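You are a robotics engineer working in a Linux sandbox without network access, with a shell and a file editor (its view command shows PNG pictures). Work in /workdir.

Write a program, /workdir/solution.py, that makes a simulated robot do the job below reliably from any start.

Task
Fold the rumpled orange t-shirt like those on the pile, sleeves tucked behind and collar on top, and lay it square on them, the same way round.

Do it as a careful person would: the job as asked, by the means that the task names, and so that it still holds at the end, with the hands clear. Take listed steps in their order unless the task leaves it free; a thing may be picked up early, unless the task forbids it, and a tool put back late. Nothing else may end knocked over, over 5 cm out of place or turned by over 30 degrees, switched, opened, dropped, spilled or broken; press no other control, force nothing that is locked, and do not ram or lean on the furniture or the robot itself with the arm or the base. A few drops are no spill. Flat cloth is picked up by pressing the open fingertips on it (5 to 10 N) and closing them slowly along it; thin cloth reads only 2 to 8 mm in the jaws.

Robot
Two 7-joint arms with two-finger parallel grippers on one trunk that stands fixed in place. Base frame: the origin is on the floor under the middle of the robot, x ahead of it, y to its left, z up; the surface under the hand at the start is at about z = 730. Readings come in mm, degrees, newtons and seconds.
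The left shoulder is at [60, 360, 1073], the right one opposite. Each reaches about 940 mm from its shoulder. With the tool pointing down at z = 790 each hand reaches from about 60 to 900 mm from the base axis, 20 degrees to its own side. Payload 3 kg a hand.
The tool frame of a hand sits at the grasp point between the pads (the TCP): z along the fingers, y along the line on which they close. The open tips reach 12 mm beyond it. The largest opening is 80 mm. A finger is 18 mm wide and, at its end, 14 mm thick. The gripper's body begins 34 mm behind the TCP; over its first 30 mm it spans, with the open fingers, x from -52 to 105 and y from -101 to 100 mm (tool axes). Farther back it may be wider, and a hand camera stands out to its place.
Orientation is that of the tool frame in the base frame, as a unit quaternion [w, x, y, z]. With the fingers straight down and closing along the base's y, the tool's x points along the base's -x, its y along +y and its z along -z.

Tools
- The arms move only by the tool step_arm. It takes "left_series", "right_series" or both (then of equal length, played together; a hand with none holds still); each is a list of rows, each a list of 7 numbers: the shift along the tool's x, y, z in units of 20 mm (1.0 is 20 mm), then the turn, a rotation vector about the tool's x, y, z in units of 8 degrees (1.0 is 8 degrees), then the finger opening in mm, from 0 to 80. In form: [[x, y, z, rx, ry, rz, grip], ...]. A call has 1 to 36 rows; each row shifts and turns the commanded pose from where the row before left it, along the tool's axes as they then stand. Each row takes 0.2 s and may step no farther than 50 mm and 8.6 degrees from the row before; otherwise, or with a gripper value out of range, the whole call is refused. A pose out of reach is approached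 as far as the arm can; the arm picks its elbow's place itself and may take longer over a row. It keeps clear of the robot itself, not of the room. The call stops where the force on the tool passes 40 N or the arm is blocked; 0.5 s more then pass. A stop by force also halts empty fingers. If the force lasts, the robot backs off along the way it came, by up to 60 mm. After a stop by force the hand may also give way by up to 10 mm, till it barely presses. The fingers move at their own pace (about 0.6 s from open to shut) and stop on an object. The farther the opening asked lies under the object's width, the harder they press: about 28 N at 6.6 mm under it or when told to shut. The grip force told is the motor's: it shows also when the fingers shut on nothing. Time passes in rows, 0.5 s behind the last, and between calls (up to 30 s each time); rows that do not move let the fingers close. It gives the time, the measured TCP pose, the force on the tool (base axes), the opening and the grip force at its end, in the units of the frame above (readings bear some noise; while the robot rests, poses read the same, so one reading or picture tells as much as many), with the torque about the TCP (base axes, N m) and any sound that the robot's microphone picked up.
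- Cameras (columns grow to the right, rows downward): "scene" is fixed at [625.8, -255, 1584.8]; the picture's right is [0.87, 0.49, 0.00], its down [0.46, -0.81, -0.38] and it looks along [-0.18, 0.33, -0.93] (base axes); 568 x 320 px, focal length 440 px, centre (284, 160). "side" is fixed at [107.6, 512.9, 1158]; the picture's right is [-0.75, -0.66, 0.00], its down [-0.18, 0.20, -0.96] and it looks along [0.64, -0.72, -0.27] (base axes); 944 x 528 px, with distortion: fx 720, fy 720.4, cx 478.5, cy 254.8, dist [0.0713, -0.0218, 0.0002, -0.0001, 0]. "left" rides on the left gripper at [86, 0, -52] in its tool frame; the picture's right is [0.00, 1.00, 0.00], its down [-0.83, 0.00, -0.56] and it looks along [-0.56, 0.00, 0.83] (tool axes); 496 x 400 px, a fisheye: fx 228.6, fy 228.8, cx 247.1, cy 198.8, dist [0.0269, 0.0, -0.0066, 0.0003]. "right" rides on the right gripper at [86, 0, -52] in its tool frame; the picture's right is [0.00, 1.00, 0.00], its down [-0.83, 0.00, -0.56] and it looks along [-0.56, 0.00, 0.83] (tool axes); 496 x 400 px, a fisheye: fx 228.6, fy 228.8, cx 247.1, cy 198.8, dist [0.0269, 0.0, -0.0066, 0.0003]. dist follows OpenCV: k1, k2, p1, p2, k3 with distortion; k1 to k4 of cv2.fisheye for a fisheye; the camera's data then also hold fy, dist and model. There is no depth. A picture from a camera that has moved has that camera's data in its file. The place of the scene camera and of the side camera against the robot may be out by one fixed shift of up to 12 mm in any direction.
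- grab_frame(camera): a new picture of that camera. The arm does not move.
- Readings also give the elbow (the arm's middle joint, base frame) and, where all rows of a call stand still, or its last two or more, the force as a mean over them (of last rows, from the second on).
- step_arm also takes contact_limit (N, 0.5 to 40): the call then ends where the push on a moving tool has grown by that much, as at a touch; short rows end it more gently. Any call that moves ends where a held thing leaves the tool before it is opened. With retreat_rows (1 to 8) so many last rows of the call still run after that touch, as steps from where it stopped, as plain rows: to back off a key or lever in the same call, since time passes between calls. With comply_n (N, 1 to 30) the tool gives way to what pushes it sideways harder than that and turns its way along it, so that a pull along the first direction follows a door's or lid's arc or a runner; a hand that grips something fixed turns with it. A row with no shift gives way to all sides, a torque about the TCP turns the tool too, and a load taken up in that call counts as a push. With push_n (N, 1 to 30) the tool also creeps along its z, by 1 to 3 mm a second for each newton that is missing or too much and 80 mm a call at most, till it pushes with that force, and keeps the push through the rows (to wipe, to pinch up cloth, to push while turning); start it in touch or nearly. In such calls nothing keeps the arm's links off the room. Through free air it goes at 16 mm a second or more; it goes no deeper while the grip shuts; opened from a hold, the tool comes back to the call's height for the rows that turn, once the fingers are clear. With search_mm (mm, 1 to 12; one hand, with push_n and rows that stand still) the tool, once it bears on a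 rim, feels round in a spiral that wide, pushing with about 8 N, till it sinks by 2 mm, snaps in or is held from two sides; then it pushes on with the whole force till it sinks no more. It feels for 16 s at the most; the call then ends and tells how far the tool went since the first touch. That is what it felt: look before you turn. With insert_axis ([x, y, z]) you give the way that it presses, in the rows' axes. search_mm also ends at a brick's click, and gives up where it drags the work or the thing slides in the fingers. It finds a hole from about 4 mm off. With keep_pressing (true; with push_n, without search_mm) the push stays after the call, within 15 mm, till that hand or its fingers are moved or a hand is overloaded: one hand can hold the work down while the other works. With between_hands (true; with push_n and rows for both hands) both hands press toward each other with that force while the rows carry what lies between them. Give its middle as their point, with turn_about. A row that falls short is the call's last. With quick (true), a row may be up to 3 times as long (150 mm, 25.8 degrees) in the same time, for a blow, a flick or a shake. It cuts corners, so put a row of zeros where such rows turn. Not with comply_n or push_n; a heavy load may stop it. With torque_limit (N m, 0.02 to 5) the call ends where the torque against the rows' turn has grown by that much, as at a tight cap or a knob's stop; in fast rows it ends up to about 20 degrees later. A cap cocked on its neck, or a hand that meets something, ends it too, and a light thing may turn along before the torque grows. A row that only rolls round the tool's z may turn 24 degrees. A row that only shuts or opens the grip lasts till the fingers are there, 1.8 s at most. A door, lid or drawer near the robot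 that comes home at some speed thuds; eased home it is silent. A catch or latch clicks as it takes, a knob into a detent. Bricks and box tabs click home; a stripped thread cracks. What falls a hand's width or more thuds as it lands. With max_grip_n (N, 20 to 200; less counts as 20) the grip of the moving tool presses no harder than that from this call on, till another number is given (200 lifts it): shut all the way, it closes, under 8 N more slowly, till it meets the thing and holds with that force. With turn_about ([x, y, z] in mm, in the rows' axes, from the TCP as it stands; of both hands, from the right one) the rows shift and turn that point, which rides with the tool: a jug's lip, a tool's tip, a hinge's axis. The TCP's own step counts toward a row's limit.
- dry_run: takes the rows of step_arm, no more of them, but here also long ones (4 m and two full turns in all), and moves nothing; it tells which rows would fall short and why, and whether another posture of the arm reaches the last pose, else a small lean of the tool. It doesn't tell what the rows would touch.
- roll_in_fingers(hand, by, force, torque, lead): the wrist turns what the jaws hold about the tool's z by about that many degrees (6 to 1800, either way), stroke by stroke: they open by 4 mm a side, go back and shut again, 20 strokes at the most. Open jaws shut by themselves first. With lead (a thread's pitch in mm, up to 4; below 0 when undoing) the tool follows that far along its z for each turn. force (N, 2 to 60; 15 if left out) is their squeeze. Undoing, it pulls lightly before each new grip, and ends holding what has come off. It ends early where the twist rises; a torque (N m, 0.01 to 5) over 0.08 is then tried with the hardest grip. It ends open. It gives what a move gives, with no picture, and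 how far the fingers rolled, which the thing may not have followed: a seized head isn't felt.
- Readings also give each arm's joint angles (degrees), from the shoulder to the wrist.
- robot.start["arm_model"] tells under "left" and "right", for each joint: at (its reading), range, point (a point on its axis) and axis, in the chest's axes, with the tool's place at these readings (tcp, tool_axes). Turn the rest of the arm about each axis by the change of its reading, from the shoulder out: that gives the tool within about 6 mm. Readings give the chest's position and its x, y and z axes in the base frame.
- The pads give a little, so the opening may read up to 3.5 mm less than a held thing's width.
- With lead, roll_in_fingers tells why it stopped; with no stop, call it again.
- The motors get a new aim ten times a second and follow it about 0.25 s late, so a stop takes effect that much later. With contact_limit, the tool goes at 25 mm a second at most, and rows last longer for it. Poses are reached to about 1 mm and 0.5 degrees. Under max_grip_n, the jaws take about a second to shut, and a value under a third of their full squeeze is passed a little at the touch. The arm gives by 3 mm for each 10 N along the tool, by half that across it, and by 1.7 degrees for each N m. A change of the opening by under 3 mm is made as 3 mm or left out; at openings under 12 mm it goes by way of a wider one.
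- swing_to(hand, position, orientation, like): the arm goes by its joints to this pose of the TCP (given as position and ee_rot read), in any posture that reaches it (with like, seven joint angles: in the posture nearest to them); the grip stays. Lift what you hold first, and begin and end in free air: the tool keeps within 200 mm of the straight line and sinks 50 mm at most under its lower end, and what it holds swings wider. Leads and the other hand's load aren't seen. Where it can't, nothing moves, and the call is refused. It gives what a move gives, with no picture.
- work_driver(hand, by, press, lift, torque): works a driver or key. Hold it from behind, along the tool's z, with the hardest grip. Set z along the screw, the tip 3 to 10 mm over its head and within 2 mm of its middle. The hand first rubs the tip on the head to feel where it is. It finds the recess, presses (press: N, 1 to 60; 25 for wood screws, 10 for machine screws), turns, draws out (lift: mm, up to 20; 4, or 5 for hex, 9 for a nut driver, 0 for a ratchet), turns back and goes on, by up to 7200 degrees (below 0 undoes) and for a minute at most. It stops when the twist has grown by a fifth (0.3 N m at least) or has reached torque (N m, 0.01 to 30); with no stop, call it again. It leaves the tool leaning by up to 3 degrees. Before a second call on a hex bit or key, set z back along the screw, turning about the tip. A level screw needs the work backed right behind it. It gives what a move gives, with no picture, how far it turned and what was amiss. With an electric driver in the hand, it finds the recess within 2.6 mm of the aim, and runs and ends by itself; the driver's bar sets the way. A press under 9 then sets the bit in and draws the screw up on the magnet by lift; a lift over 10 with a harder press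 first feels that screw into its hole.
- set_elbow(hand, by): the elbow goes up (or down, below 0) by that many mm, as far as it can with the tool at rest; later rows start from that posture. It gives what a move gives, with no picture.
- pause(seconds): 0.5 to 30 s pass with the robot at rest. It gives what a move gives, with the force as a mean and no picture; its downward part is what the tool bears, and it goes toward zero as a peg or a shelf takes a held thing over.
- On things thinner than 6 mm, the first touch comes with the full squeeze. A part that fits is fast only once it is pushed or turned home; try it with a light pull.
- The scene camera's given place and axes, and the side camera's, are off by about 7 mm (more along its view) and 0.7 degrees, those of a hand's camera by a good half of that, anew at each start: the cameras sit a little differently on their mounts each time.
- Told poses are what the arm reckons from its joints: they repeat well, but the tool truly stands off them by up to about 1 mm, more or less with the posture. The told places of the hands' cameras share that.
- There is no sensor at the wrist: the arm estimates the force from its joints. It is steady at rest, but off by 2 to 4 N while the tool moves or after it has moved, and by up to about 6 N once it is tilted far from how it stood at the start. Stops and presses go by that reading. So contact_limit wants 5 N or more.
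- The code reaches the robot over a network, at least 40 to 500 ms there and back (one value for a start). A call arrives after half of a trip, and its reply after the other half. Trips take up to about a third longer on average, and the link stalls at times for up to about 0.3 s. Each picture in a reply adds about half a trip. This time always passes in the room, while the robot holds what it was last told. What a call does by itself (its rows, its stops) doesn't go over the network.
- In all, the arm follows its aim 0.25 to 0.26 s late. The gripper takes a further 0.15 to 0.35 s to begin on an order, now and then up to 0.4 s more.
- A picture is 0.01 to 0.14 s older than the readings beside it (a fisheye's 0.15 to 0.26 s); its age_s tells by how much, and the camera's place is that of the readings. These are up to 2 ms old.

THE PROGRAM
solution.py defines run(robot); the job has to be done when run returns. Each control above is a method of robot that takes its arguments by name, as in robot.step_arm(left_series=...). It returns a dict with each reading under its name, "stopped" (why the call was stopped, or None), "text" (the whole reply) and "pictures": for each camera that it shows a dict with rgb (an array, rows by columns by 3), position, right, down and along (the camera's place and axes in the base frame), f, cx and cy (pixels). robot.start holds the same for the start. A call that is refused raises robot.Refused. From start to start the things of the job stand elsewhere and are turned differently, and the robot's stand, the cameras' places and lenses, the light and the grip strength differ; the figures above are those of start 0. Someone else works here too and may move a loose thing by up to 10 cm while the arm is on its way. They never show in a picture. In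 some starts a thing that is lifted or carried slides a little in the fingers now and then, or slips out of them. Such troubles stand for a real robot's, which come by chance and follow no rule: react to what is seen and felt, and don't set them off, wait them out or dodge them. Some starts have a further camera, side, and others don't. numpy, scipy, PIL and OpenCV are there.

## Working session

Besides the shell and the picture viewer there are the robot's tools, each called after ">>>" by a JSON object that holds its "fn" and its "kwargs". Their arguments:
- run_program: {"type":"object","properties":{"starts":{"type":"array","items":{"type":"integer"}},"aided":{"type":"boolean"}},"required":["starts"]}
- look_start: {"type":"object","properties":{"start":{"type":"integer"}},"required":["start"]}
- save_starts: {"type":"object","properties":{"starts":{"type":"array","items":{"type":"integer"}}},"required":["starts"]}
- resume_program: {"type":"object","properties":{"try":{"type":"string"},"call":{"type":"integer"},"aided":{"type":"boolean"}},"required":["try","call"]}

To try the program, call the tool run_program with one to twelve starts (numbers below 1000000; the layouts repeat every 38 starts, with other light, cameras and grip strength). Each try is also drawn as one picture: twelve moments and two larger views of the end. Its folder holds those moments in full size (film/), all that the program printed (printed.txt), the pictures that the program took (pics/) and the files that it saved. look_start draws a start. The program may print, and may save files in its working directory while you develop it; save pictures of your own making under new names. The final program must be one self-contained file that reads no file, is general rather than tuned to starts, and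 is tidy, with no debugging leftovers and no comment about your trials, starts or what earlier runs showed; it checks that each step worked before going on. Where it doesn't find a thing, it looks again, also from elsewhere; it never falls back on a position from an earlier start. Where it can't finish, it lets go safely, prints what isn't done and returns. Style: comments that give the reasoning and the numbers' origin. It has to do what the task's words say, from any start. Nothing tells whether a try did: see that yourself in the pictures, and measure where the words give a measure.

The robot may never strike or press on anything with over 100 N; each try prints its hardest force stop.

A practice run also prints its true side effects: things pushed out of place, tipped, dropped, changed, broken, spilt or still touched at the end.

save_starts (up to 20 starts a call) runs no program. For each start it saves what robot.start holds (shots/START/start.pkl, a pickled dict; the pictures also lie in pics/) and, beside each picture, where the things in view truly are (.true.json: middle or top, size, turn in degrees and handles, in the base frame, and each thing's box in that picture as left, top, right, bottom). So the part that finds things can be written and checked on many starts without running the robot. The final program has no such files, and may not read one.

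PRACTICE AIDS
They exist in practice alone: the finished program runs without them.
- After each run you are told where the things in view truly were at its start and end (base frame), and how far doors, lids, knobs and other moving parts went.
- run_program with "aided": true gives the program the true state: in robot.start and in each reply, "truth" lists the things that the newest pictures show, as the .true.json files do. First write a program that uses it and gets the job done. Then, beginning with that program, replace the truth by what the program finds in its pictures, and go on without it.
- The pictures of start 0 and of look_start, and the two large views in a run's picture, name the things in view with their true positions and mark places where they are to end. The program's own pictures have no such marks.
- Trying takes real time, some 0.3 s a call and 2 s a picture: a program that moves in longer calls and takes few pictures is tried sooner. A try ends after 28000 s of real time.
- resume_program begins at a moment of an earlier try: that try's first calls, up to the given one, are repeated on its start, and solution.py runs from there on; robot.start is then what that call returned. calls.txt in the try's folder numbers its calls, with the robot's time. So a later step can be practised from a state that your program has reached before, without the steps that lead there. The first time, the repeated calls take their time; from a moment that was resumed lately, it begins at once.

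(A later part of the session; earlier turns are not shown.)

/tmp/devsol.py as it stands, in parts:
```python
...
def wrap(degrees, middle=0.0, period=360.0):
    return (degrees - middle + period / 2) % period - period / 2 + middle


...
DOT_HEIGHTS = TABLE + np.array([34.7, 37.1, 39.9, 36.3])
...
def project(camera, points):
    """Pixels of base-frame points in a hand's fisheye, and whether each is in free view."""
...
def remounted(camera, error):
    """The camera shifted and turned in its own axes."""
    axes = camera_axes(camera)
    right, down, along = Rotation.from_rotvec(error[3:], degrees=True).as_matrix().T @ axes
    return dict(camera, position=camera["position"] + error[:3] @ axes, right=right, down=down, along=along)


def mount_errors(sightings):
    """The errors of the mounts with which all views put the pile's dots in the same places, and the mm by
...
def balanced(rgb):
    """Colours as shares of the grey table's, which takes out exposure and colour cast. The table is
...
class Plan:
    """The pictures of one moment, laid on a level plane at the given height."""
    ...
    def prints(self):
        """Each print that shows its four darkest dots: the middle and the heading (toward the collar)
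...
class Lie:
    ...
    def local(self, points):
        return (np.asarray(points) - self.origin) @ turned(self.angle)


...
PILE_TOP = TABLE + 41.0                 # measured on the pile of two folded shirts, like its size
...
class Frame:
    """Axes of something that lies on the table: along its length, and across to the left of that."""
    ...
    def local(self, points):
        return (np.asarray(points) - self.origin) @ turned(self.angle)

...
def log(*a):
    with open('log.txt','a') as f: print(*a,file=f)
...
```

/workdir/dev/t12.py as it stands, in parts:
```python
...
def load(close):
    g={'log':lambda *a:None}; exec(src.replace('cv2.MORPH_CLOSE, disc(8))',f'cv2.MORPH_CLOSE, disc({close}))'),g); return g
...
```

View /workdir/view/e035a.jpg

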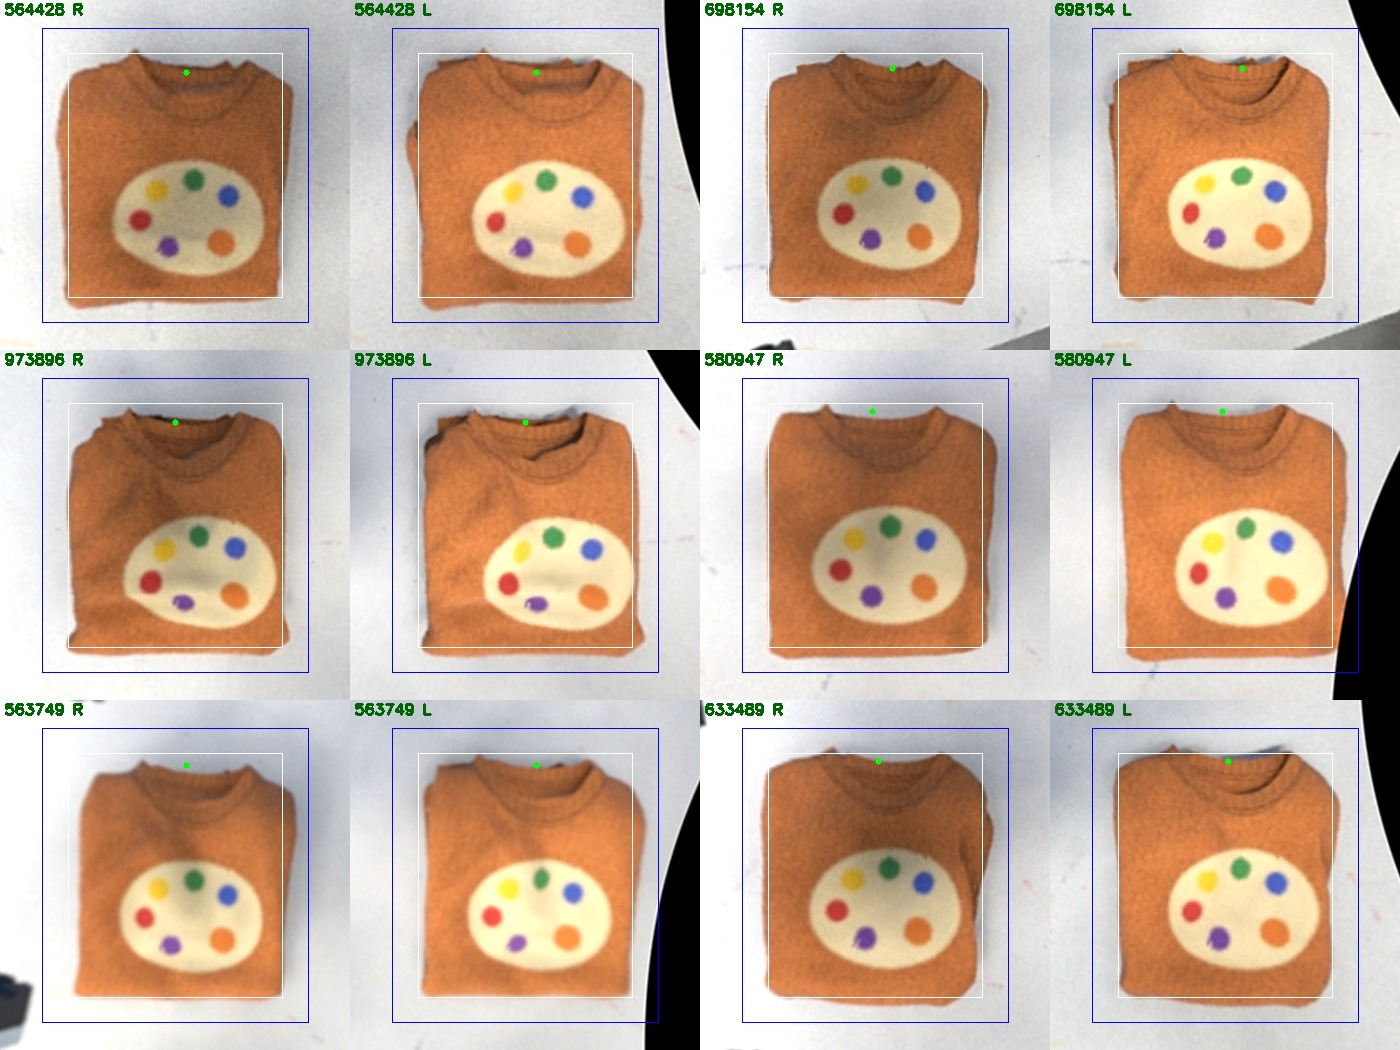

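View /workdir/view/e035b.jpg

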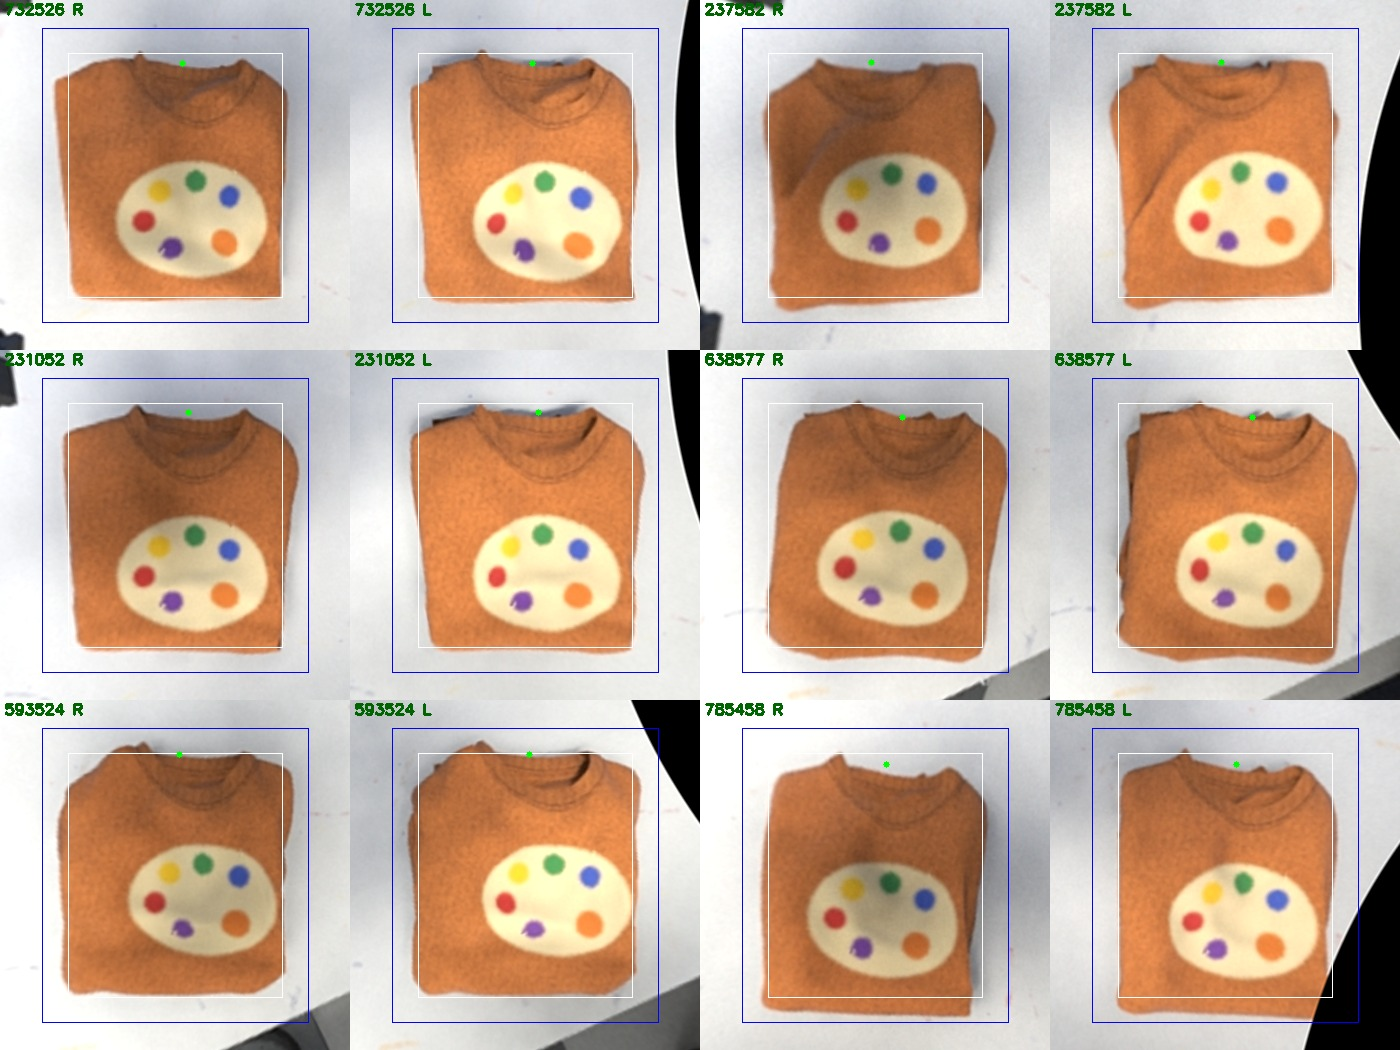

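```bash
cd /workdir; nproc; cat src/{a_motion,b_vision,b2_shape,b3_finding,c_job,z_dev}.py > /tmp/devsol.py
for n in $(cut -d' ' -f1 dev/t035.txt); do (timeout 280 python3 dev/fake5.py 035_start$n "ATTEMPTS=3" "dbg=lambda *a,**k:0" > /tmp/r035_$n.txt 2>&1 &) ; done; sleep 100; while pgrep -f fake5.py >/dev/null; do sleep 3; done; for n in $(cut -d' ' -f1 dev/t035.txt); do echo "== $n"; grep -E "^(mounts|lie|folded|stack|TROUBLE|variant again|return)" /tmp/r035_$n.txt | cut -c1-170; done
```

```text
2
== 564428
mounts ['r', 'r', 'r', 'r', 'l', 'l'] {'left': [-2.53, -1.57, -1.88, 0.11, -0.21, 0.35], 'right': [1.98, 0.55, 5.37, -0.3, 0.46, -0.02]} 0.5
lie 512 -83 up False length 487 wedge 100 hem 300 True bow 10 span [ 88.  84. 129.] False
lie 620 -88 up True length 479 wedge 105 hem 273 True bow 1 span [87. 87. 91.] False
lie 611 -86 up False length 490 wedge 101 hem 276 True bow 2 span [91. 88. 98.] True
folded [392. 127.] 91.4 length 472 widths [193, 195, 199, 203, 203, 201, 209]
folded [379. 132.] 93.8 length 236 widths [211, 207, 210, 209, 212, 211, 213]
folded [379. 132.] 93.8 length 236 widths [212, 207, 210, 211, 211, 212, 213]
stack over [13. 13.] neck [104.  -3.] angle -3.5 [13.2, 15.0, 12.0, 3.2, 5.7, 3.5, 2.9, 128.0] False 0.8
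== 698154
mounts ['r', 'r', 'r', 'r', 'l'] {'left': [0.32, 2.63, -1.03, -0.29, 0.04, -0.12], 'right': [4.9, -2.02, -9.28, -0.21, 0.18, 0.12]} 0.6
lie 597 -87 up False length 486 wedge 100 hem 292 True bow 5 span [ 99.  99. 119.] False
lie 609 -89 up True length 478 wedge 103 hem 281 True bow 2 span [ 90.  91. 100.] False
lie 633 -88 up False length 490 wedge 99 hem 274 True bow 2 span [88. 87. 95.] True
folded [403. 129.] 90.5 length 473 widths [201, 201, 207, 215, 211, 209, 211]
folded [399. 136.] 91.5 length 234 widths [213, 215, 213, 215, 215, 216, 213]
folded [399. 136.] 91.2 length 234 widths [213, 215, 215, 215, 215, 215, 213]
stack over [13.  8.] neck [106.  -5.] angle -2.6 [13.4, 12.0, 6.0, 5.1, 3.7, 2.6, 3.4, 224.0] False 0.62
return -8 -187 1.3
return -12 0 1.3
stack over [15.  8.] neck [105.  -6.] angle -2.7 [15.1, 10.0, 6.0, 5.8, 4.8, 2.7, 3.7, 152.0] False 0.67
== 973896
mounts ['r', 'r', 'r', 'r', 'l', 'l'] {'left': [0.34, 0.26, 3.87, -0.07, 0.14, 0.67], 'right': [-1.23, 1.49, -1.05, -0.1, 0.2, -0.23]} 0.7
lie 595 -86 up False length 490 wedge 99 hem 300 True bow 4 span [ 96. 108. 124.] False
lie 659 -90 up True length 488 wedge 102 hem 266 True bow 3 span [92. 94. 85.] False
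lie 655 -88 up False length 491 wedge 97 hem 282 True bow 1 span [ 96.  95. 102.] True
folded [519. 146.] 92.9 length 474 widths [218, 221, 220, 211, 213, 208, 205]
folded [512. 224.] 92.4 length 242 widths [227, 231, 223, 219, 226, 223, 223]
folded [512. 224.] 92.3 length 241 widths [227, 232, 223, 219, 223, 223, 224]
stack over [18. 18.] neck [113.  -5.] angle 0.7 [18.4, 27.0, 12.5, 5.1, 3.2, 0.7, 3.3, 356.0] False 1.08
TROUBLE the shirt is not neat: it is too wide ['run', 'work', 'check_stack']
return 184 -187 7.3
return 185 17 1.6
return 99 20 -0.3
return 98 20 -0.3
return 8 18 -0.3
TROUBLE the shirt does not open ['run', 'work', 'open_up']
lie 602 -85 up False length 490 wedge 100 hem 300 True bow 3 span [ 99. 111. 126.] False
lie 591 -88 up True length 484 wedge 100 hem 275 True bow 2 span [87. 90. 90.] False
lie 598 -87 up False length 490 wedge 100 hem 270 True bow 1 span [91. 86. 86.] True
folded [519. 147.] 91.3 length 469 widths [193, 195, 203, 209, 207, 206, 199]
folded [513. 217.] 93.6 length 242 widths [220, 209, 211, 212, 209, 207, 204]
folded [513. 217.] 93.5 length 243 widths [219, 211, 212, 209, 208, 207, 208]
stack over [13. -0.] neck [99.  5.] angle 3.3 [12.7, -6.0, 3.0, 4.9, 10.8, 3.3, 3.7, 368.0] False 0.67
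return 165 -176 10.8
return 168 12 6.3
return 2 23 1.4
return -2 -3 -2.8
stack over [11.  5.] neck [96.  4.] angle 4.5 [11.5, -5.0, 2.0, 4.1, 13.6, 4.5, 4.0, 580.0] False 0.72
== 580947
mounts ['r', 'r', 'r', 'r', 'l', 'l'] {'left': [-0.39, 0.36, -5.13, -0.1, -0.1, -0.26], 'right': [-0.89, 1.91, 2.24, -0.08, -0.32, 0.04]} 0.4
lie 579 -84 up False length 491 wedge 101 hem 334 True bow 21 span [ 86.  99. 135.] False
lie 571 -87 up True length 482 wedge 104 hem 281 True bow 2 span [ 99.  94. 100.] False
lie 623 -86 up False length 491 wedge 100 hem 282 True bow 1 span [96. 92. 98.] True
folded [432. 124.] 91.9 length 473 widths [199, 201, 203, 205, 210, 205, 205]
folded [431. 159.] 93.4 length 233 widths [211, 209, 207, 209, 208, 205, 205]
folded [431. 158.] 93.6 length 232 widths [211, 209, 209, 210, 207, 205, 205]
stack over [13. 11.] neck [114.  20.] angle 3.5 [12.7, 10.0, 12.0, 20.1, 3.8, 3.5, 1.8, 312.0] True 0.96
variant again half 88 mid 3 14 start -127 free 205 skew -1
stack over [ 8. 10.] neck [110.   7.] angle 0.5 [9.5, 9.0, 6.0, 6.8, 0.0, 0.5, 1.3, 104.0] False 0.4
== 563749
mounts ['r', 'r', 'r', 'r', 'l', 'l'] {'left': [1.72, -0.3, 3.35, 0.04, 0.26, 0.09], 'right': [2.18, 2.52, -8.45, -0.47, 0.17, 0.14]} 0.5
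TROUBLE the shirt does not lie open ['run', 'work', 'fold_near_side', '__init__']
TROUBLE the shirt does not lie open ['run', 'work', 'fold_near_side', '__init__']
TROUBLE the shirt does not open ['run', 'work', 'open_up']
== 633489
mounts ['r', 'r', 'r', 'r', 'l'] {'left': [2.65, 0.47, 0.61, -0.08, 0.39, -0.12], 'right': [2.26, -0.92, -2.47, -0.01, 0.09, 0.09]} 0.4
lie 581 -85 up False length 488 wedge 102 hem 298 True bow 3 span [108. 112. 122.] False
lie 678 -89 up True length 485 wedge 100 hem 277 True bow 1 span [94. 98. 94.] False
lie 604 -86 up False length 493 wedge 104 hem 276 True bow 1 span [93. 94. 95.] True
folded [387. 125.] 91.5 length 475 widths [195, 199, 205, 209, 211, 209, 211]
folded [384. 126.] 93.2 length 228 widths [211, 209, 212, 211, 211, 214, 215]
folded [383. 126.] 93.0 length 228 widths [211, 211, 212, 213, 211, 214, 215]
stack over [11. 10.] neck [114.   2.] angle -2.0 [10.9, 12.0, 11.0, 1.7, 4.4, 2.0, 1.0, 380.0] False 0.73
return -8 -267 0.5
return -11 2 0.5
stack over [11. 10.] neck [114.   4.] angle -1.0 [11.1, 11.0, 11.0, 3.5, 4.0, 1.0, 1.2, 168.0] False 0.73
== 732526
mounts ['r', 'r', 'r', 'r', 'l', 'l'] {'left': [0.77, -2.39, -5.62, 0.2, 0.16, 0.47], 'right': [0.25, -1.9, -2.68, -0.05, 0.27, -0.0]} 0.6
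lie 542 -85 up False length 492 wedge 103 hem 290 True bow 8 span [106. 115. 116.] False
lie 653 -88 up True length 484 wedge 104 hem 273 True bow 2 span [81. 89. 90.] False
lie 622 -88 up False length 493 wedge 100 hem 286 True bow 1 span [96. 94. 98.] True
folded [461. 128.] 89.8 length 473 widths [197, 197, 199, 203, 203, 205, 209]
folded [453. 185.] 91.5 length 234 widths [209, 207, 209, 213, 213, 213, 217]
folded [453. 185.] 91.4 length 234 widths [209, 207, 209, 213, 213, 215, 218]
stack over [5. 7.] neck [118. -12.] angle -6.7 [7.1, 12.0, 14.0, 12.4, 7.5, 6.7, 1.5, 348.0] True 0.93
variant again half 86 mid 1 -14 start -124 free 206 skew -8
stack over [9. 8.] neck [105.  -5.] angle -3.1 [8.9, 12.0, 8.0, 5.3, 4.7, 3.1, 1.3, 192.0] False 0.53
return 66 -58 0.9
return 66 3 -0.3
return 8 -1 -2.6
stack over [8. 6.] neck [105.  -4.] angle 0.2 [8.3, 8.0, 9.5, 4.0, 4.8, 0.2, 1.7, 144.0] False 0.63
== 237582
mounts ['r', 'r', 'r', 'r'] {'left': [0.0, 0.0, 0.0, 0.0, 0.0, 0.0], 'right': [-0.94, 0.26, -3.38, -0.19, -0.22, -0.02]} 0.3
lie 498 -82 up False length 493 wedge 98 hem 298 True bow 14 span [ 85.  87. 120.] False
lie 687 -87 up True length 484 wedge 106 hem 284 True bow 2 span [ 98. 107. 101.] False
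lie 658 -92 up False length 495 wedge 95 hem 246 True bow 3 span [103.  89.  67.] False
lie 624 -88 up True length 476 wedge 102 hem 286 True bow 2 span [102. 100.  98.] False
lie 627 -86 up False length 493 wedge 98 hem 273 True bow 2 span [87. 83. 91.] True
folded [333. 137.] 94.1 length 474 widths [201, 208, 211, 213, 212, 208, 213]
folded [337.  90.] 96.2 length 235 widths [214, 209, 213, 213, 212, 216, 224]
folded [337.  91.] 95.7 length 235 widths [216, 208, 210, 215, 212, 216, 224]
stack over [10. 12.] neck [109.  14.] angle 6.2 [11.7, 19.0, 13.0, 13.9, 1.5, 6.2, 1.9, 156.0] False 0.87
return -4 -186 0.9
return -4 3 -0.1
stack over [11. 10.] neck [109.  17.] angle 7.5 [10.8, 16.0, 12.5, 16.9, 0.9, 7.5, 2.1, 344.0] True 0.83
== 231052
mounts ['r', 'r', 'r', 'r', 'l', 'l'] {'left': [0.21, 0.37, 4.11, 0.1, 0.06, -0.55], 'right': [-2.77, -1.08, -3.81, -0.03, -0.04, -0.08]} 0.5
lie 582 -86 up False length 489 wedge 100 hem 298 True bow 2 span [106. 115. 122.] False
lie 611 -88 up True length 483 wedge 104 hem 270 True bow 4 span [ 94. 101.  87.] False
lie 568 -87 up False length 495 wedge 96 hem 276 True bow 2 span [92. 91. 95.] True
folded [472. 128.] 90.5 length 472 widths [195, 199, 201, 205, 205, 205, 215]
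folded [477. 178.] 87.8 length 242 widths [183, 205, 207, 211, 213, 215, 217]
folded [477. 178.] 88.2 length 241 widths [185, 205, 207, 209, 213, 215, 217]
stack over [12. 12.] neck [115. -13.] angle -8.3 [12.4, 6.0, 11.5, 12.5, 5.4, 8.3, 1.8, 180.0] True 0.83
variant again half 86 mid 8 -16 start -122 free 202 skew 2
stack over [ 4. 16.] neck [104.  -4.] angle -2.1 [15.6, 23.0, 10.5, 3.6, 5.9, 2.1, 2.4, 172.0] False 0.92
return 137 -124 1.7
return 135 3 0.8
return 4 2 0.1
stack over [ 4. 15.] neck [104.  -3.] angle -1.7 [15.0, 19.0, 9.5, 3.4, 6.3, 1.7, 2.4, 164.0] False 0.76
== 638577
mounts ['r', 'r', 'r', 'r', 'l', 'l'] {'left': [-0.95, -1.25, -7.7, 0.22, -0.15, 0.26], 'right': [-0.42, 2.43, -0.81, -0.04, 0.17, -0.04]} 0.5
lie 543 -86 up False length 494 wedge 98 hem 300 True bow 9 span [ 99. 101. 119.] False
lie 654 -88 up True length 482 wedge 105 hem 281 True bow 3 span [92. 95. 98.] False
lie 504 -86 up False length 491 wedge 98 hem 272 True bow 3 span [94. 80. 86.] True
folded [393. 208.] 91.4 length 468 widths [191, 187, 199, 203, 203, 207, 211]
folded [399. 127.] 91.4 length 234 widths [215, 213, 213, 213, 213, 213, 213]
folded [399. 127.] 91.2 length 235 widths [213, 213, 213, 213, 213, 213, 213]
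stack over [-1. 18.] neck [116.  -5.] angle 0.4 [18.0, 29.0, 10.5, 4.5, 6.2, 0.4, 1.8, 392.0] False 1.16
TROUBLE the shirt is not neat: it is too wide ['run', 'work', 'check_stack']
lie 562 -87 up False length 499 wedge 93 hem 302 True bow 4 span [100. 115. 119.] False
lie 626 -88 up True length 495 wedge 100 hem 272 True bow 1 span [ 97. 102.  89.] False
lie 657 -88 up False length 498 wedge 98 hem 272 True bow 1 span [ 97. 100.  91.] True
folded [390. 190.] 90.6 length 478 widths [197, 199, 205, 209, 207, 207, 211]
folded [373. 132.] 90.0 length 241 widths [203, 213, 213, 215, 213, 219, 227]
folded [374. 132.] 90.0 length 241 widths [203, 213, 211, 215, 215, 219, 227]
stack over [15. 19.] neck [107. -11.] angle -6.3 [18.8, 13.0, 10.0, 11.1, 3.3, 6.3, 1.8, 204.0] False 0.75
return -41 -4 2.0
return 0 -6 2.5
stack over [16. 18.] neck [107. -11.] angle -6.9 [18.0, 12.0, 9.0, 10.7, 3.4, 6.9, 1.6, 128.0] False 0.72
== 593524
mounts ['r', 'r', 'r', 'r', 'l', 'l'] {'left': [2.55, -1.53, 1.55, 0.18, 0.37, 0.37], 'right': [1.62, 0.0, -6.77, -0.23, 0.24, 0.03]} 0.6
lie 536 -82 up False length 490 wedge 100 hem 314 True bow 14 span [ 95. 109. 133.] False
lie 628 -90 up True length 481 wedge 99 hem 281 True bow 3 span [97. 96. 93.] False
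lie 635 -88 up False length 490 wedge 98 hem 274 True bow 1 span [92. 89. 95.] True
folded [577. 283.] 90.1 length 471 widths [197, 201, 205, 209, 211, 211, 213]
folded [567. 275.] 88.3 length 231 widths [215, 213, 215, 217, 219, 221, 221]
folded [567. 275.] 88.4 length 232 widths [215, 213, 215, 217, 220, 221, 221]
stack over [ 7. 10.] neck [121. -11.] angle -0.7 [9.7, 16.0, 8.0, 10.7, 10.9, 0.7, 3.2, 220.0] False 0.64
return 49 2 3.3
return 5 5 2.6
stack over [5. 9.] neck [120. -11.] angle -0.8 [9.0, 13.0, 7.5, 10.7, 9.6, 0.8, 3.4, 208.0] False 0.63
== 785458
mounts ['r', 'r', 'r', 'r', 'l', 'l'] {'left': [-0.07, 0.37, -8.94, -0.18, 0.08, 0.37], 'right': [-2.35, -0.34, -0.38, -0.17, -0.29, 0.11]} 0.6
lie 562 -83 up False length 493 wedge 99 hem 302 True bow 8 span [ 95. 109. 135.] False
lie 671 -90 up True length 482 wedge 105 hem 274 True bow 1 span [93. 98. 90.] False
lie 598 -88 up False length 495 wedge 97 hem 290 True bow 2 span [ 86.  89. 106.] True
folded [514. 149.] 88.6 length 479 widths [191, 193, 201, 205, 207, 205, 207]
folded [515. 222.] 89.3 length 237 widths [211, 207, 209, 211, 211, 211, 211]
folded [515. 223.] 89.4 length 239 widths [211, 207, 209, 211, 211, 211, 211]
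stack over [11.  3.] neck [111.  -7.] angle -6.6 [10.9, -1.0, 7.0, 7.0, 1.4, 6.6, 2.0, 36.0] False 0.66
return -5 -185 0.9
return -10 -1 1.0
stack over [11.  3.] neck [112.  -7.] angle -6.6 [10.5, -1.0, 8.0, 7.2, 1.5, 6.6, 2.2, 176.0] False 0.66
```

```bash
cd /workdir; cat dev/stacks.py; ls runs | tail -40 | tr '\n' ' '; grep -n "neck" dev/final_A.py | head
```

```text
"stacks.py RUN starts [cols] [scale]: every look at the stack, in the true frame of the pile, with true corners and neck"
import sys,glob,re,os,pickle,numpy as np,cv2,importlib.util
spec=importlib.util.spec_from_file_location('S','/workdir/dev/final_A.py'); S=importlib.util.module_from_spec(spec); spec.loader.exec_module(S)
run=sys.argv[1]; starts=sys.argv[2].split(','); cols=int(sys.argv[3]) if len(sys.argv)>3 else 5; sc=float(sys.argv[4]) if len(sys.argv)>4 else 0.8; H=170; ims=[]
for n in starts:
    d=f'/workdir/runs/{run}_start{n}/'; L=open(d+'log.txt').read().split('\n')
    looks=[]; pic=None; pile=None
    for l in L:
        if ' pic ' in l and 'corners' in l: pic=l
        if ' pic ' in l and 'P[' in l: pile=re.findall(r'P(\[[-\d,]+\])(-?\d+)',l)[0]
        if l.startswith('stack') or ('TROUBLE' in l and 'print does not' in l): looks.append((pic,pile,l))
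    ends=sorted(f for f in os.listdir(d) if f.endswith('_end.pkl')); sides=sorted(f for f in os.listdir(d) if f.endswith('_side.pkl'))
    for (pic,pile,l),fe,fs in zip(looks,ends,sides):
        g=lambda k:np.array(eval(re.search(r'\b'+k+r'=(\S+)',pic).group(1)),float)
        fr=S.Frame(eval(pile[0]),float(pile[1])); cs=[pickle.load(open(d+f,'rb'))[0] for f in (fe,fs)]
        a=np.arange(H,-H,-1/sc); A,B=np.meshgrid(a,a,indexing='ij'); xy=fr.origin+A[...,None]*fr.along+B[...,None]*fr.across
        G=np.dstack([xy,np.full(A.shape,786.)]).astype(np.float32); two=[]
        for c in cs:
            u,v,_=S.project(c,G); two.append(np.clip(cv2.remap(S.balanced(c['rgb']),u.astype(np.float32),v.astype(np.float32),cv2.INTER_CUBIC)*235,0,255).astype(np.uint8)[:,:,::-1])
        im=np.where((B>70)[...,None],two[1],two[0]).copy()
        P=lambda s,t:(int(round((H-t)*sc)),int(round((H-s)*sc)))
        for m,col in ((0,(255,255,255)),(25,(255,0,0))): cv2.rectangle(im,P(122+m,107.5+m),P(-122-m,-107.5-m),col,1)
        C=fr.local(g('corners')[:,:2]); nk=fr.local(g('neck')[:2])
        for p in C: cv2.circle(im,P(*p),3,(0,0,255),-1)
        cv2.circle(im,P(*nk),3,(0,255,0),-1)
        cv2.putText(im,f'{n} {fe[:3]} {fr.origin.astype(int)} {int(fr.angle)}',(2,12),0,0.45,(0,100,0),2); ims.append(im)
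        C=C[np.argsort(np.arctan2(C[:,1],C[:,0]))]
        print(n,fe[:3],'pile',fr.origin.astype(int),int(fr.angle),'corners',str(C.round().astype(int).tolist()).replace(' ',''),'neck',nk.round().astype(int),'top',g('top_z')-771,'|',l[l.find('neck'):][:16])
while len(ims)%cols: ims.append(ims[0]*0)
cv2.imwrite('/workdir/view/a.jpg',np.vstack([np.hstack(ims[i:i+cols]) for i in range(0,len(ims),cols)]),[1,90])
032_start515019 032_start5769 032_start653134 032_start714688 033_start101 033_start105 033_start108 033_start79 033_start80 033_start85 033_start88 033_start90 033_start92 033_start94 033_start95 033_start96 034_start101 034_start105 034_start108 034_start79 034_start80 034_start85 034_start88 034_start90 034_start92 034_start94 034_start95 034_start96 035_start231052 035_start237582 035_start563749 035_start564428 035_start580947 035_start593524 035_start633489 035_start638577 035_start698154 035_start732526 035_start785458 035_start973896 711:        self.neck = pile.local(middle) + [94.0 - 0.6 * angle, 25.0 + 1.2 * angle]
719:                    ("its collar is off the middle", abs(self.neck[1]), 16, 21),
720:                    ("its collar is not at the far edge", abs(self.neck[0] - 110), 20, 22),
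1189:        fold, shoulders = (left + right) / 2 + [0, stack.neck[1] / 2]
1194:        free = stack.neck[0] + 12 - start - 45      # to the collar's tips, less what the pinches gather
```

View /workdir/runs/035_start237582/film.png

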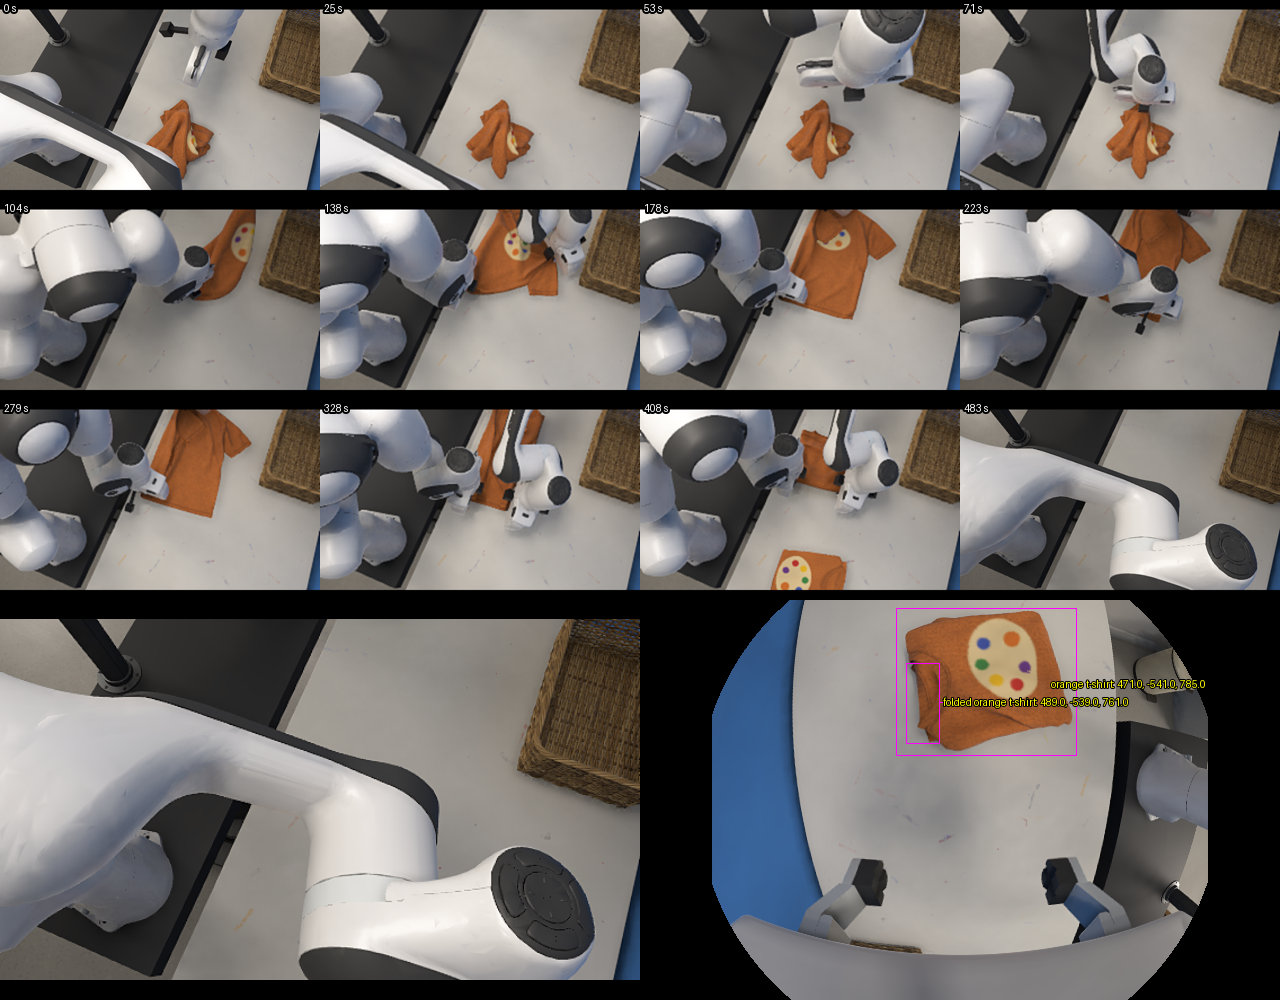

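```bash
cd /workdir; cat > dev/neck2.py <<'E'
"collect calibrated looks at the stack with the true neck"
import glob,pickle,runpy,numpy as np,os,re,json
from PIL import Image
os.chdir('/tmp')
g=runpy.run_path('/tmp/devsol.py'); G=g['run'].__globals__; G.update(g); globals().update({k:v for k,v in g.items() if not k.startswith('__')})
rows=[]
for d in sorted(glob.glob('/workdir/runs/034_start*')):
    n=int(d.split('start')[1])
    out,truth,o,a=pickle.load(open(d+'/cal.pkl','rb')); Vw={t:(h,cam) for t,h,cam in out}; s=[]
    for tag in 'D C B A2 H2 I'.split():
        h,cam=Vw[tag]; height=DOT_HEIGHTS.mean()
        s+=[(h,cam,np.column_stack([dots,[height]*4])) for middle,_,misfit,dots in Plan([cam],height).prints() if misfit<7 and np.linalg.norm(middle-o)<40][:1]
    m,sc=mount_errors(s)
    d=f'/workdir/runs/033_start{n}/'; looks=[]; pic=pile=None
    for l in open(d+'log.txt').read().split('\n'):
        if ' pic ' in l and 'corners' in l: pic=l
        if ' pic ' in l and 'P[' in l: pile=re.findall(r'P(\[[-\d,]+\])(-?\d+)',l)[0]
        if l.startswith('stack') or ('TROUBLE' in l and 'print does not' in l): looks.append((pic,pile,l))
    ends=sorted(f for f in os.listdir(d) if f.endswith('_end.pkl')); sides=sorted(f for f in os.listdir(d) if f.endswith('_side.pkl'))
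    for (pic,pile,l),fe,fs in zip(looks,ends,sides):
        neck=np.array(eval(re.search(r'\bneck=(\S+)',pic).group(1)),float)[:2]
        cs=[remounted(pickle.load(open(d+f,'rb'))[0],m['right']) for f in (fe,fs)]
        rows.append((f'{n}{fe[:3]}',cs,eval(pile[0]),float(pile[1]),neck))
def cam(f):
    c=json.load(open(f[:-4]+'.json')); c={k:(np.array(v) if isinstance(v,list) else v) for k,v in c.items()}
    c['rgb']=np.array(Image.open(f).convert('RGB')); return c
for l in open('/workdir/dev/t035.txt'):
    v=l.split(); n=int(v[0]); v=list(map(float,v[1:]))
    m=eval(re.search(r'(\{.*\})',[x for x in open(f'/tmp/r035_{n}.txt') if x.startswith('mounts')][0]).group(1))
    fs=sorted(glob.glob(f'/workdir/runs/035_start{n}/pics/*_right.png'),key=lambda f:int(f.split('/')[-1].split('_')[0]))[-2:]
    rows.append((str(n),[remounted(cam(f),np.array(m['right'])) for f in fs],v[:2],v[2]+90,np.array(v[3:5])))
pickle.dump(rows,open('/workdir/dev/necks.pkl','wb'))
np.set_printoptions(precision=1,suppress=True,linewidth=200)
X=[]
for name,cs,o,a,neck in rows:
    fr=Frame(o,a); p=Plan(cs[:1],PILE_TOP+26).prints()[:1]
    if not p: print(name,'none'); continue
    mid,fac,mis,_=p[0]; ang=wrap(fac-a); e=fr.local(neck)-fr.local(mid)
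    print(f'{name:8s} true',fr.local(neck),'print',fr.local(mid),'angle',round(ang,1),'mis',round(mis,1),'d',e,'res',e-[94-.6*ang,26+1.2*ang])
    X.append([*e,ang,mis,*fr.local(mid)])
X=np.array(X); X=X[X[:,3]<5.5]
for k in (0,1):
    A=np.column_stack([np.ones(len(X)),X[:,2]]); c=np.linalg.lstsq(A,X[:,k],rcond=None)[0]; print(k,c,(X[:,k]-A@c).std())
    A=np.column_stack([np.ones(len(X)),X[:,2],X[:,4+k]]); c=np.linalg.lstsq(A,X[:,k],rcond=None)[0]; print(k,np.round(c,2).tolist(),(X[:,k]-A@c).std())
E
python3 dev/neck2.py
```

```text
101d10   true [123.8   5.8] print [ 32.4 -29.1] angle 1.5 mis 3.4 d [91.4 34.9] res [-1.7  7.1]
101d12   true [123.8   3.5] print [ 30.9 -30.6] angle 1.1 mis 3.5 d [93.  34.1] res [-0.3  6.8]
105d10   true [117.6  30.8] print [27.5 -1.9] angle 2.9 mis 2.7 d [90.1 32.6] res [-2.1  3.1]
105d12   true [116.4  19.4] print [17.6 -8.3] angle 1.6 mis 2.2 d [98.8 27.8] res [ 5.8 -0.2]
105d38   true [112.6  12.7] print [ 16.7 -10.5] angle 1.8 mis 2.7 d [96.  23.3] res [ 3.  -4.9]
105d40   true [113.7  11.9] print [ 17.7 -11.1] angle 1.7 mis 3.0 d [96. 23.] res [ 3. -5.]
108d10 none
108d33   true [93.3 28.3] print [-3.7  9.7] angle 0.9 mis 6.0 d [97.  18.6] res [ 3.6 -8.5]
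108d35   true [117.6  18.9] print [11.4  5.4] angle -1.2 mis 3.8 d [106.3  13.5] res [ 11.6 -11.1]
108d37   true [118.6  20.3] print [13.4  6.5] angle 1.1 mis 4.3 d [105.2  13.8] res [ 11.9 -13.4]
79d10    true [122.3   7.6] print [ 29.4 -20.1] angle 3.3 mis 2.7 d [93.  27.7] res [ 0.9 -2.2]
79d28    true [116.4   2.1] print [ 23.9 -26.1] angle 4.0 mis 2.0 d [92.4 28.3] res [ 0.8 -2.5]
80d10    true [124.6  -0.6] print [ 30.3 -33. ] angle -1.0 mis 4.2 d [94.3 32.5] res [-0.3  7.7]
80d12    true [124.6  -1.6] print [ 30.3 -33.7] angle -0.5 mis 4.1 d [94.3 32.1] res [-0.   6.7]
85d10    true [106.4  19.1] print [ 20.3 -13.9] angle 3.2 mis 3.0 d [86. 33.] res [-6.   3.1]
85d12    true [108.   16.5] print [ 20.  -14.5] angle 2.9 mis 3.4 d [88.  30.9] res [-4.3  1.4]
88d10    true [103.4   2.8] print [  8.7 -20. ] angle 1.4 mis 1.7 d [94.7 22.8] res [ 1.5 -4.9]
88d12    true [104.4   1.1] print [  8.  -20.1] angle 1.5 mis 1.6 d [96.4 21.2] res [ 3.3 -6.6]
90d24    true [ 92.6 -12.2] print [  1.6 -45.3] angle 2.8 mis 4.1 d [91.  33.1] res [-1.3  3.7]
90d26    true [114.9  22.3] print [ 14.2 -21. ] angle 8.3 mis 4.7 d [100.6  43.3] res [11.6  7.3]
90d54    true [107.9 -16.3] print [  4.5 -52.5] angle 5.0 mis 4.4 d [103.4  36.2] res [12.4  4.2]
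90d56    true [114.5  -7.2] print [  9.3 -42.6] angle 3.9 mis 2.9 d [105.3  35.4] res [13.6  4.6]
92d10    true [114.1   2. ] print [ 19.7 -31.5] angle 1.7 mis 1.8 d [94.3 33.5] res [1.3 5.4]
92d12    true [115.  -2.] print [ 18.9 -33.9] angle 0.7 mis 1.5 d [96.1 31.9] res [2.5 5. ]
94d10    true [92.1 21.8] print [-7.8  2.6] angle 2.2 mis 3.3 d [99.9 19.2] res [ 7.2 -9.5]
94d12    true [108.6  22.6] print [10.8  3.3] angle 3.2 mis 2.6 d [97.8 19.3] res [  5.7 -10.5]
94d39    true [75.3  7.5] print [-15.   -2.2] angle -0.9 mis 8.6 d [90.3  9.7] res [ -4.2 -15.2]
94d41    true [98.4 11.3] print [ 6.2 -5. ] angle 1.8 mis 3.5 d [92.2 16.4] res [ -0.7 -11.8]
95d10    true [110.2  -2.9] print [ 17.5 -29.8] angle 1.9 mis 3.4 d [92.7 26.9] res [-0.1 -1.4]
95d12    true [119.4  10.4] print [ 19.8 -16.7] angle 4.2 mis 2.9 d [99.6 27.1] res [ 8.1 -3.9]
95d29    true [107.7  -0.2] print [  7.6 -13.7] angle -0.1 mis 1.7 d [100.1  13.4] res [  6.  -12.5]
95d31    true [111.8  13.2] print [12.  -5.9] angle 0.1 mis 2.0 d [99.8 19. ] res [ 5.8 -7.1]
95d33    true [112.8  10. ] print [11.9 -7.9] angle -0.3 mis 1.5 d [100.9  17.9] res [ 6.7 -7.7]
96d10    true [112.5  12.9] print [ 24.  -15.8] angle 3.0 mis 1.1 d [88.5 28.7] res [-3.7 -0.9]
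96d12    true [113.8   9. ] print [ 23.5 -16.7] angle 1.4 mis 1.7 d [90.2 25.7] res [-2.9 -2. ]
564428   true [102.5 -10.8] print [  6.1 -24.6] angle -4.0 mis 2.9 d [96.4 13.8] res [ 0.  -7.4]
698154   true [107.4 -17.3] print [ 10.7 -28.8] angle -2.9 mis 3.7 d [96.7 11.5] res [  0.9 -11. ]
973896   true [103.   -0.1] print [  6.4 -27.5] angle 4.0 mis 4.0 d [96.6 27.4] res [ 5.  -3.4]
580947   true [114.5   2.8] print [ 17.1 -20.5] angle 0.8 mis 1.3 d [97.3 23.3] res [ 3.8 -3.7]
563749   true [109.6 -10.8] print [  8.4 -21.7] angle -3.5 mis 2.4 d [101.3  10.9] res [  5.2 -10.9]
633489   true [114.3  -3.2] print [ 19.4 -22.4] angle -1.5 mis 1.2 d [94.9 19.2] res [ 0. -5.]
732526   true [111.9  -7. ] print [  7.8 -29.8] angle -2.7 mis 1.6 d [104.1  22.9] res [8.4 0.1]
237582   true [112.7   3.6] print [ 19.7 -20.7] angle 6.6 mis 2.1 d [93.  24.2] res [ 3.  -9.7]
231052   true [113.5 -13.4] print [  9.5 -27.9] angle -1.9 mis 2.4 d [104.   14.4] res [ 8.9 -9.3]
638577   true [107.5 -26.6] print [  8.7 -31.4] angle -6.9 mis 1.6 d [98.8  4.8] res [  0.7 -12.9]
593524   true [121.1  -4.2] print [ 25.9 -36.8] angle -1.4 mis 3.4 d [95.2 32.5] res [0.4 8.2]
785458   true [111.5 -11. ] print [ 10.9 -25.5] angle -7.3 mis 2.2 d [100.6  14.5] res [ 2.2 -2.7]
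0 [97.  -0.4] 4.677605632435205
0 [101.12, -0.31, -0.28] 4.018385906951501
1 [22.6  1.8] 6.2461699452144686
1 [16.48, 1.94, -0.29] 4.915218454112251
```

```bash
cd /workdir; cat > dev/neck3.py <<'E'
import pickle,runpy,numpy as np,os,cv2
os.chdir('/tmp')
g=runpy.run_path('/tmp/devsol.py'); G=g['run'].__globals__; G.update(g); globals().update({k:v for k,v in g.items() if not k.startswith('__')})
rows=pickle.load(open('/workdir/dev/necks.pkl','rb')); ims=[]; acc=[]
for name,cs,o,a,neck in rows:
    fr=Frame(neck,a)
    A,B=np.meshgrid(np.arange(30,-90,-1.),np.arange(110,-110,-1.),indexing='ij')
    xy=fr.origin+A[...,None]*fr.along+B[...,None]*fr.across
    c=cs[1]; u,v,_=project(c,np.dstack([xy,np.full(A.shape,785.)]).astype(np.float32))
    im=cv2.remap(balanced(c['rgb']),u.astype(np.float32),v.astype(np.float32),cv2.INTER_CUBIC)
    c=cs[0]; u,v,_=project(c,np.dstack([xy,np.full(A.shape,785.)]).astype(np.float32))
    im0=cv2.remap(balanced(c['rgb']),u.astype(np.float32),v.astype(np.float32),cv2.INTER_CUBIC)
    L=np.log(im0[...,0].clip(.05)); h=cv2.GaussianBlur(L,(0,0),1)-cv2.GaussianBlur(L,(0,0),4)
    acc.append(h); t=np.clip(128+h*1200,0,255).astype(np.uint8); cv2.circle(t,(110,30),2,255,-1); cv2.putText(t,name,(2,115),0,.4,255,1); ims.append(t)
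ims.append(np.clip(128+np.median(acc,0)*4000,0,255).astype(np.uint8))
while len(ims)%6: ims.append(ims[0]*0)
cv2.imwrite('/workdir/view/a.png',np.vstack([np.hstack(ims[i:i+6]) for i in range(0,len(ims),6)]))
E
python3 dev/neck3.py
```

```text
(no output)
```

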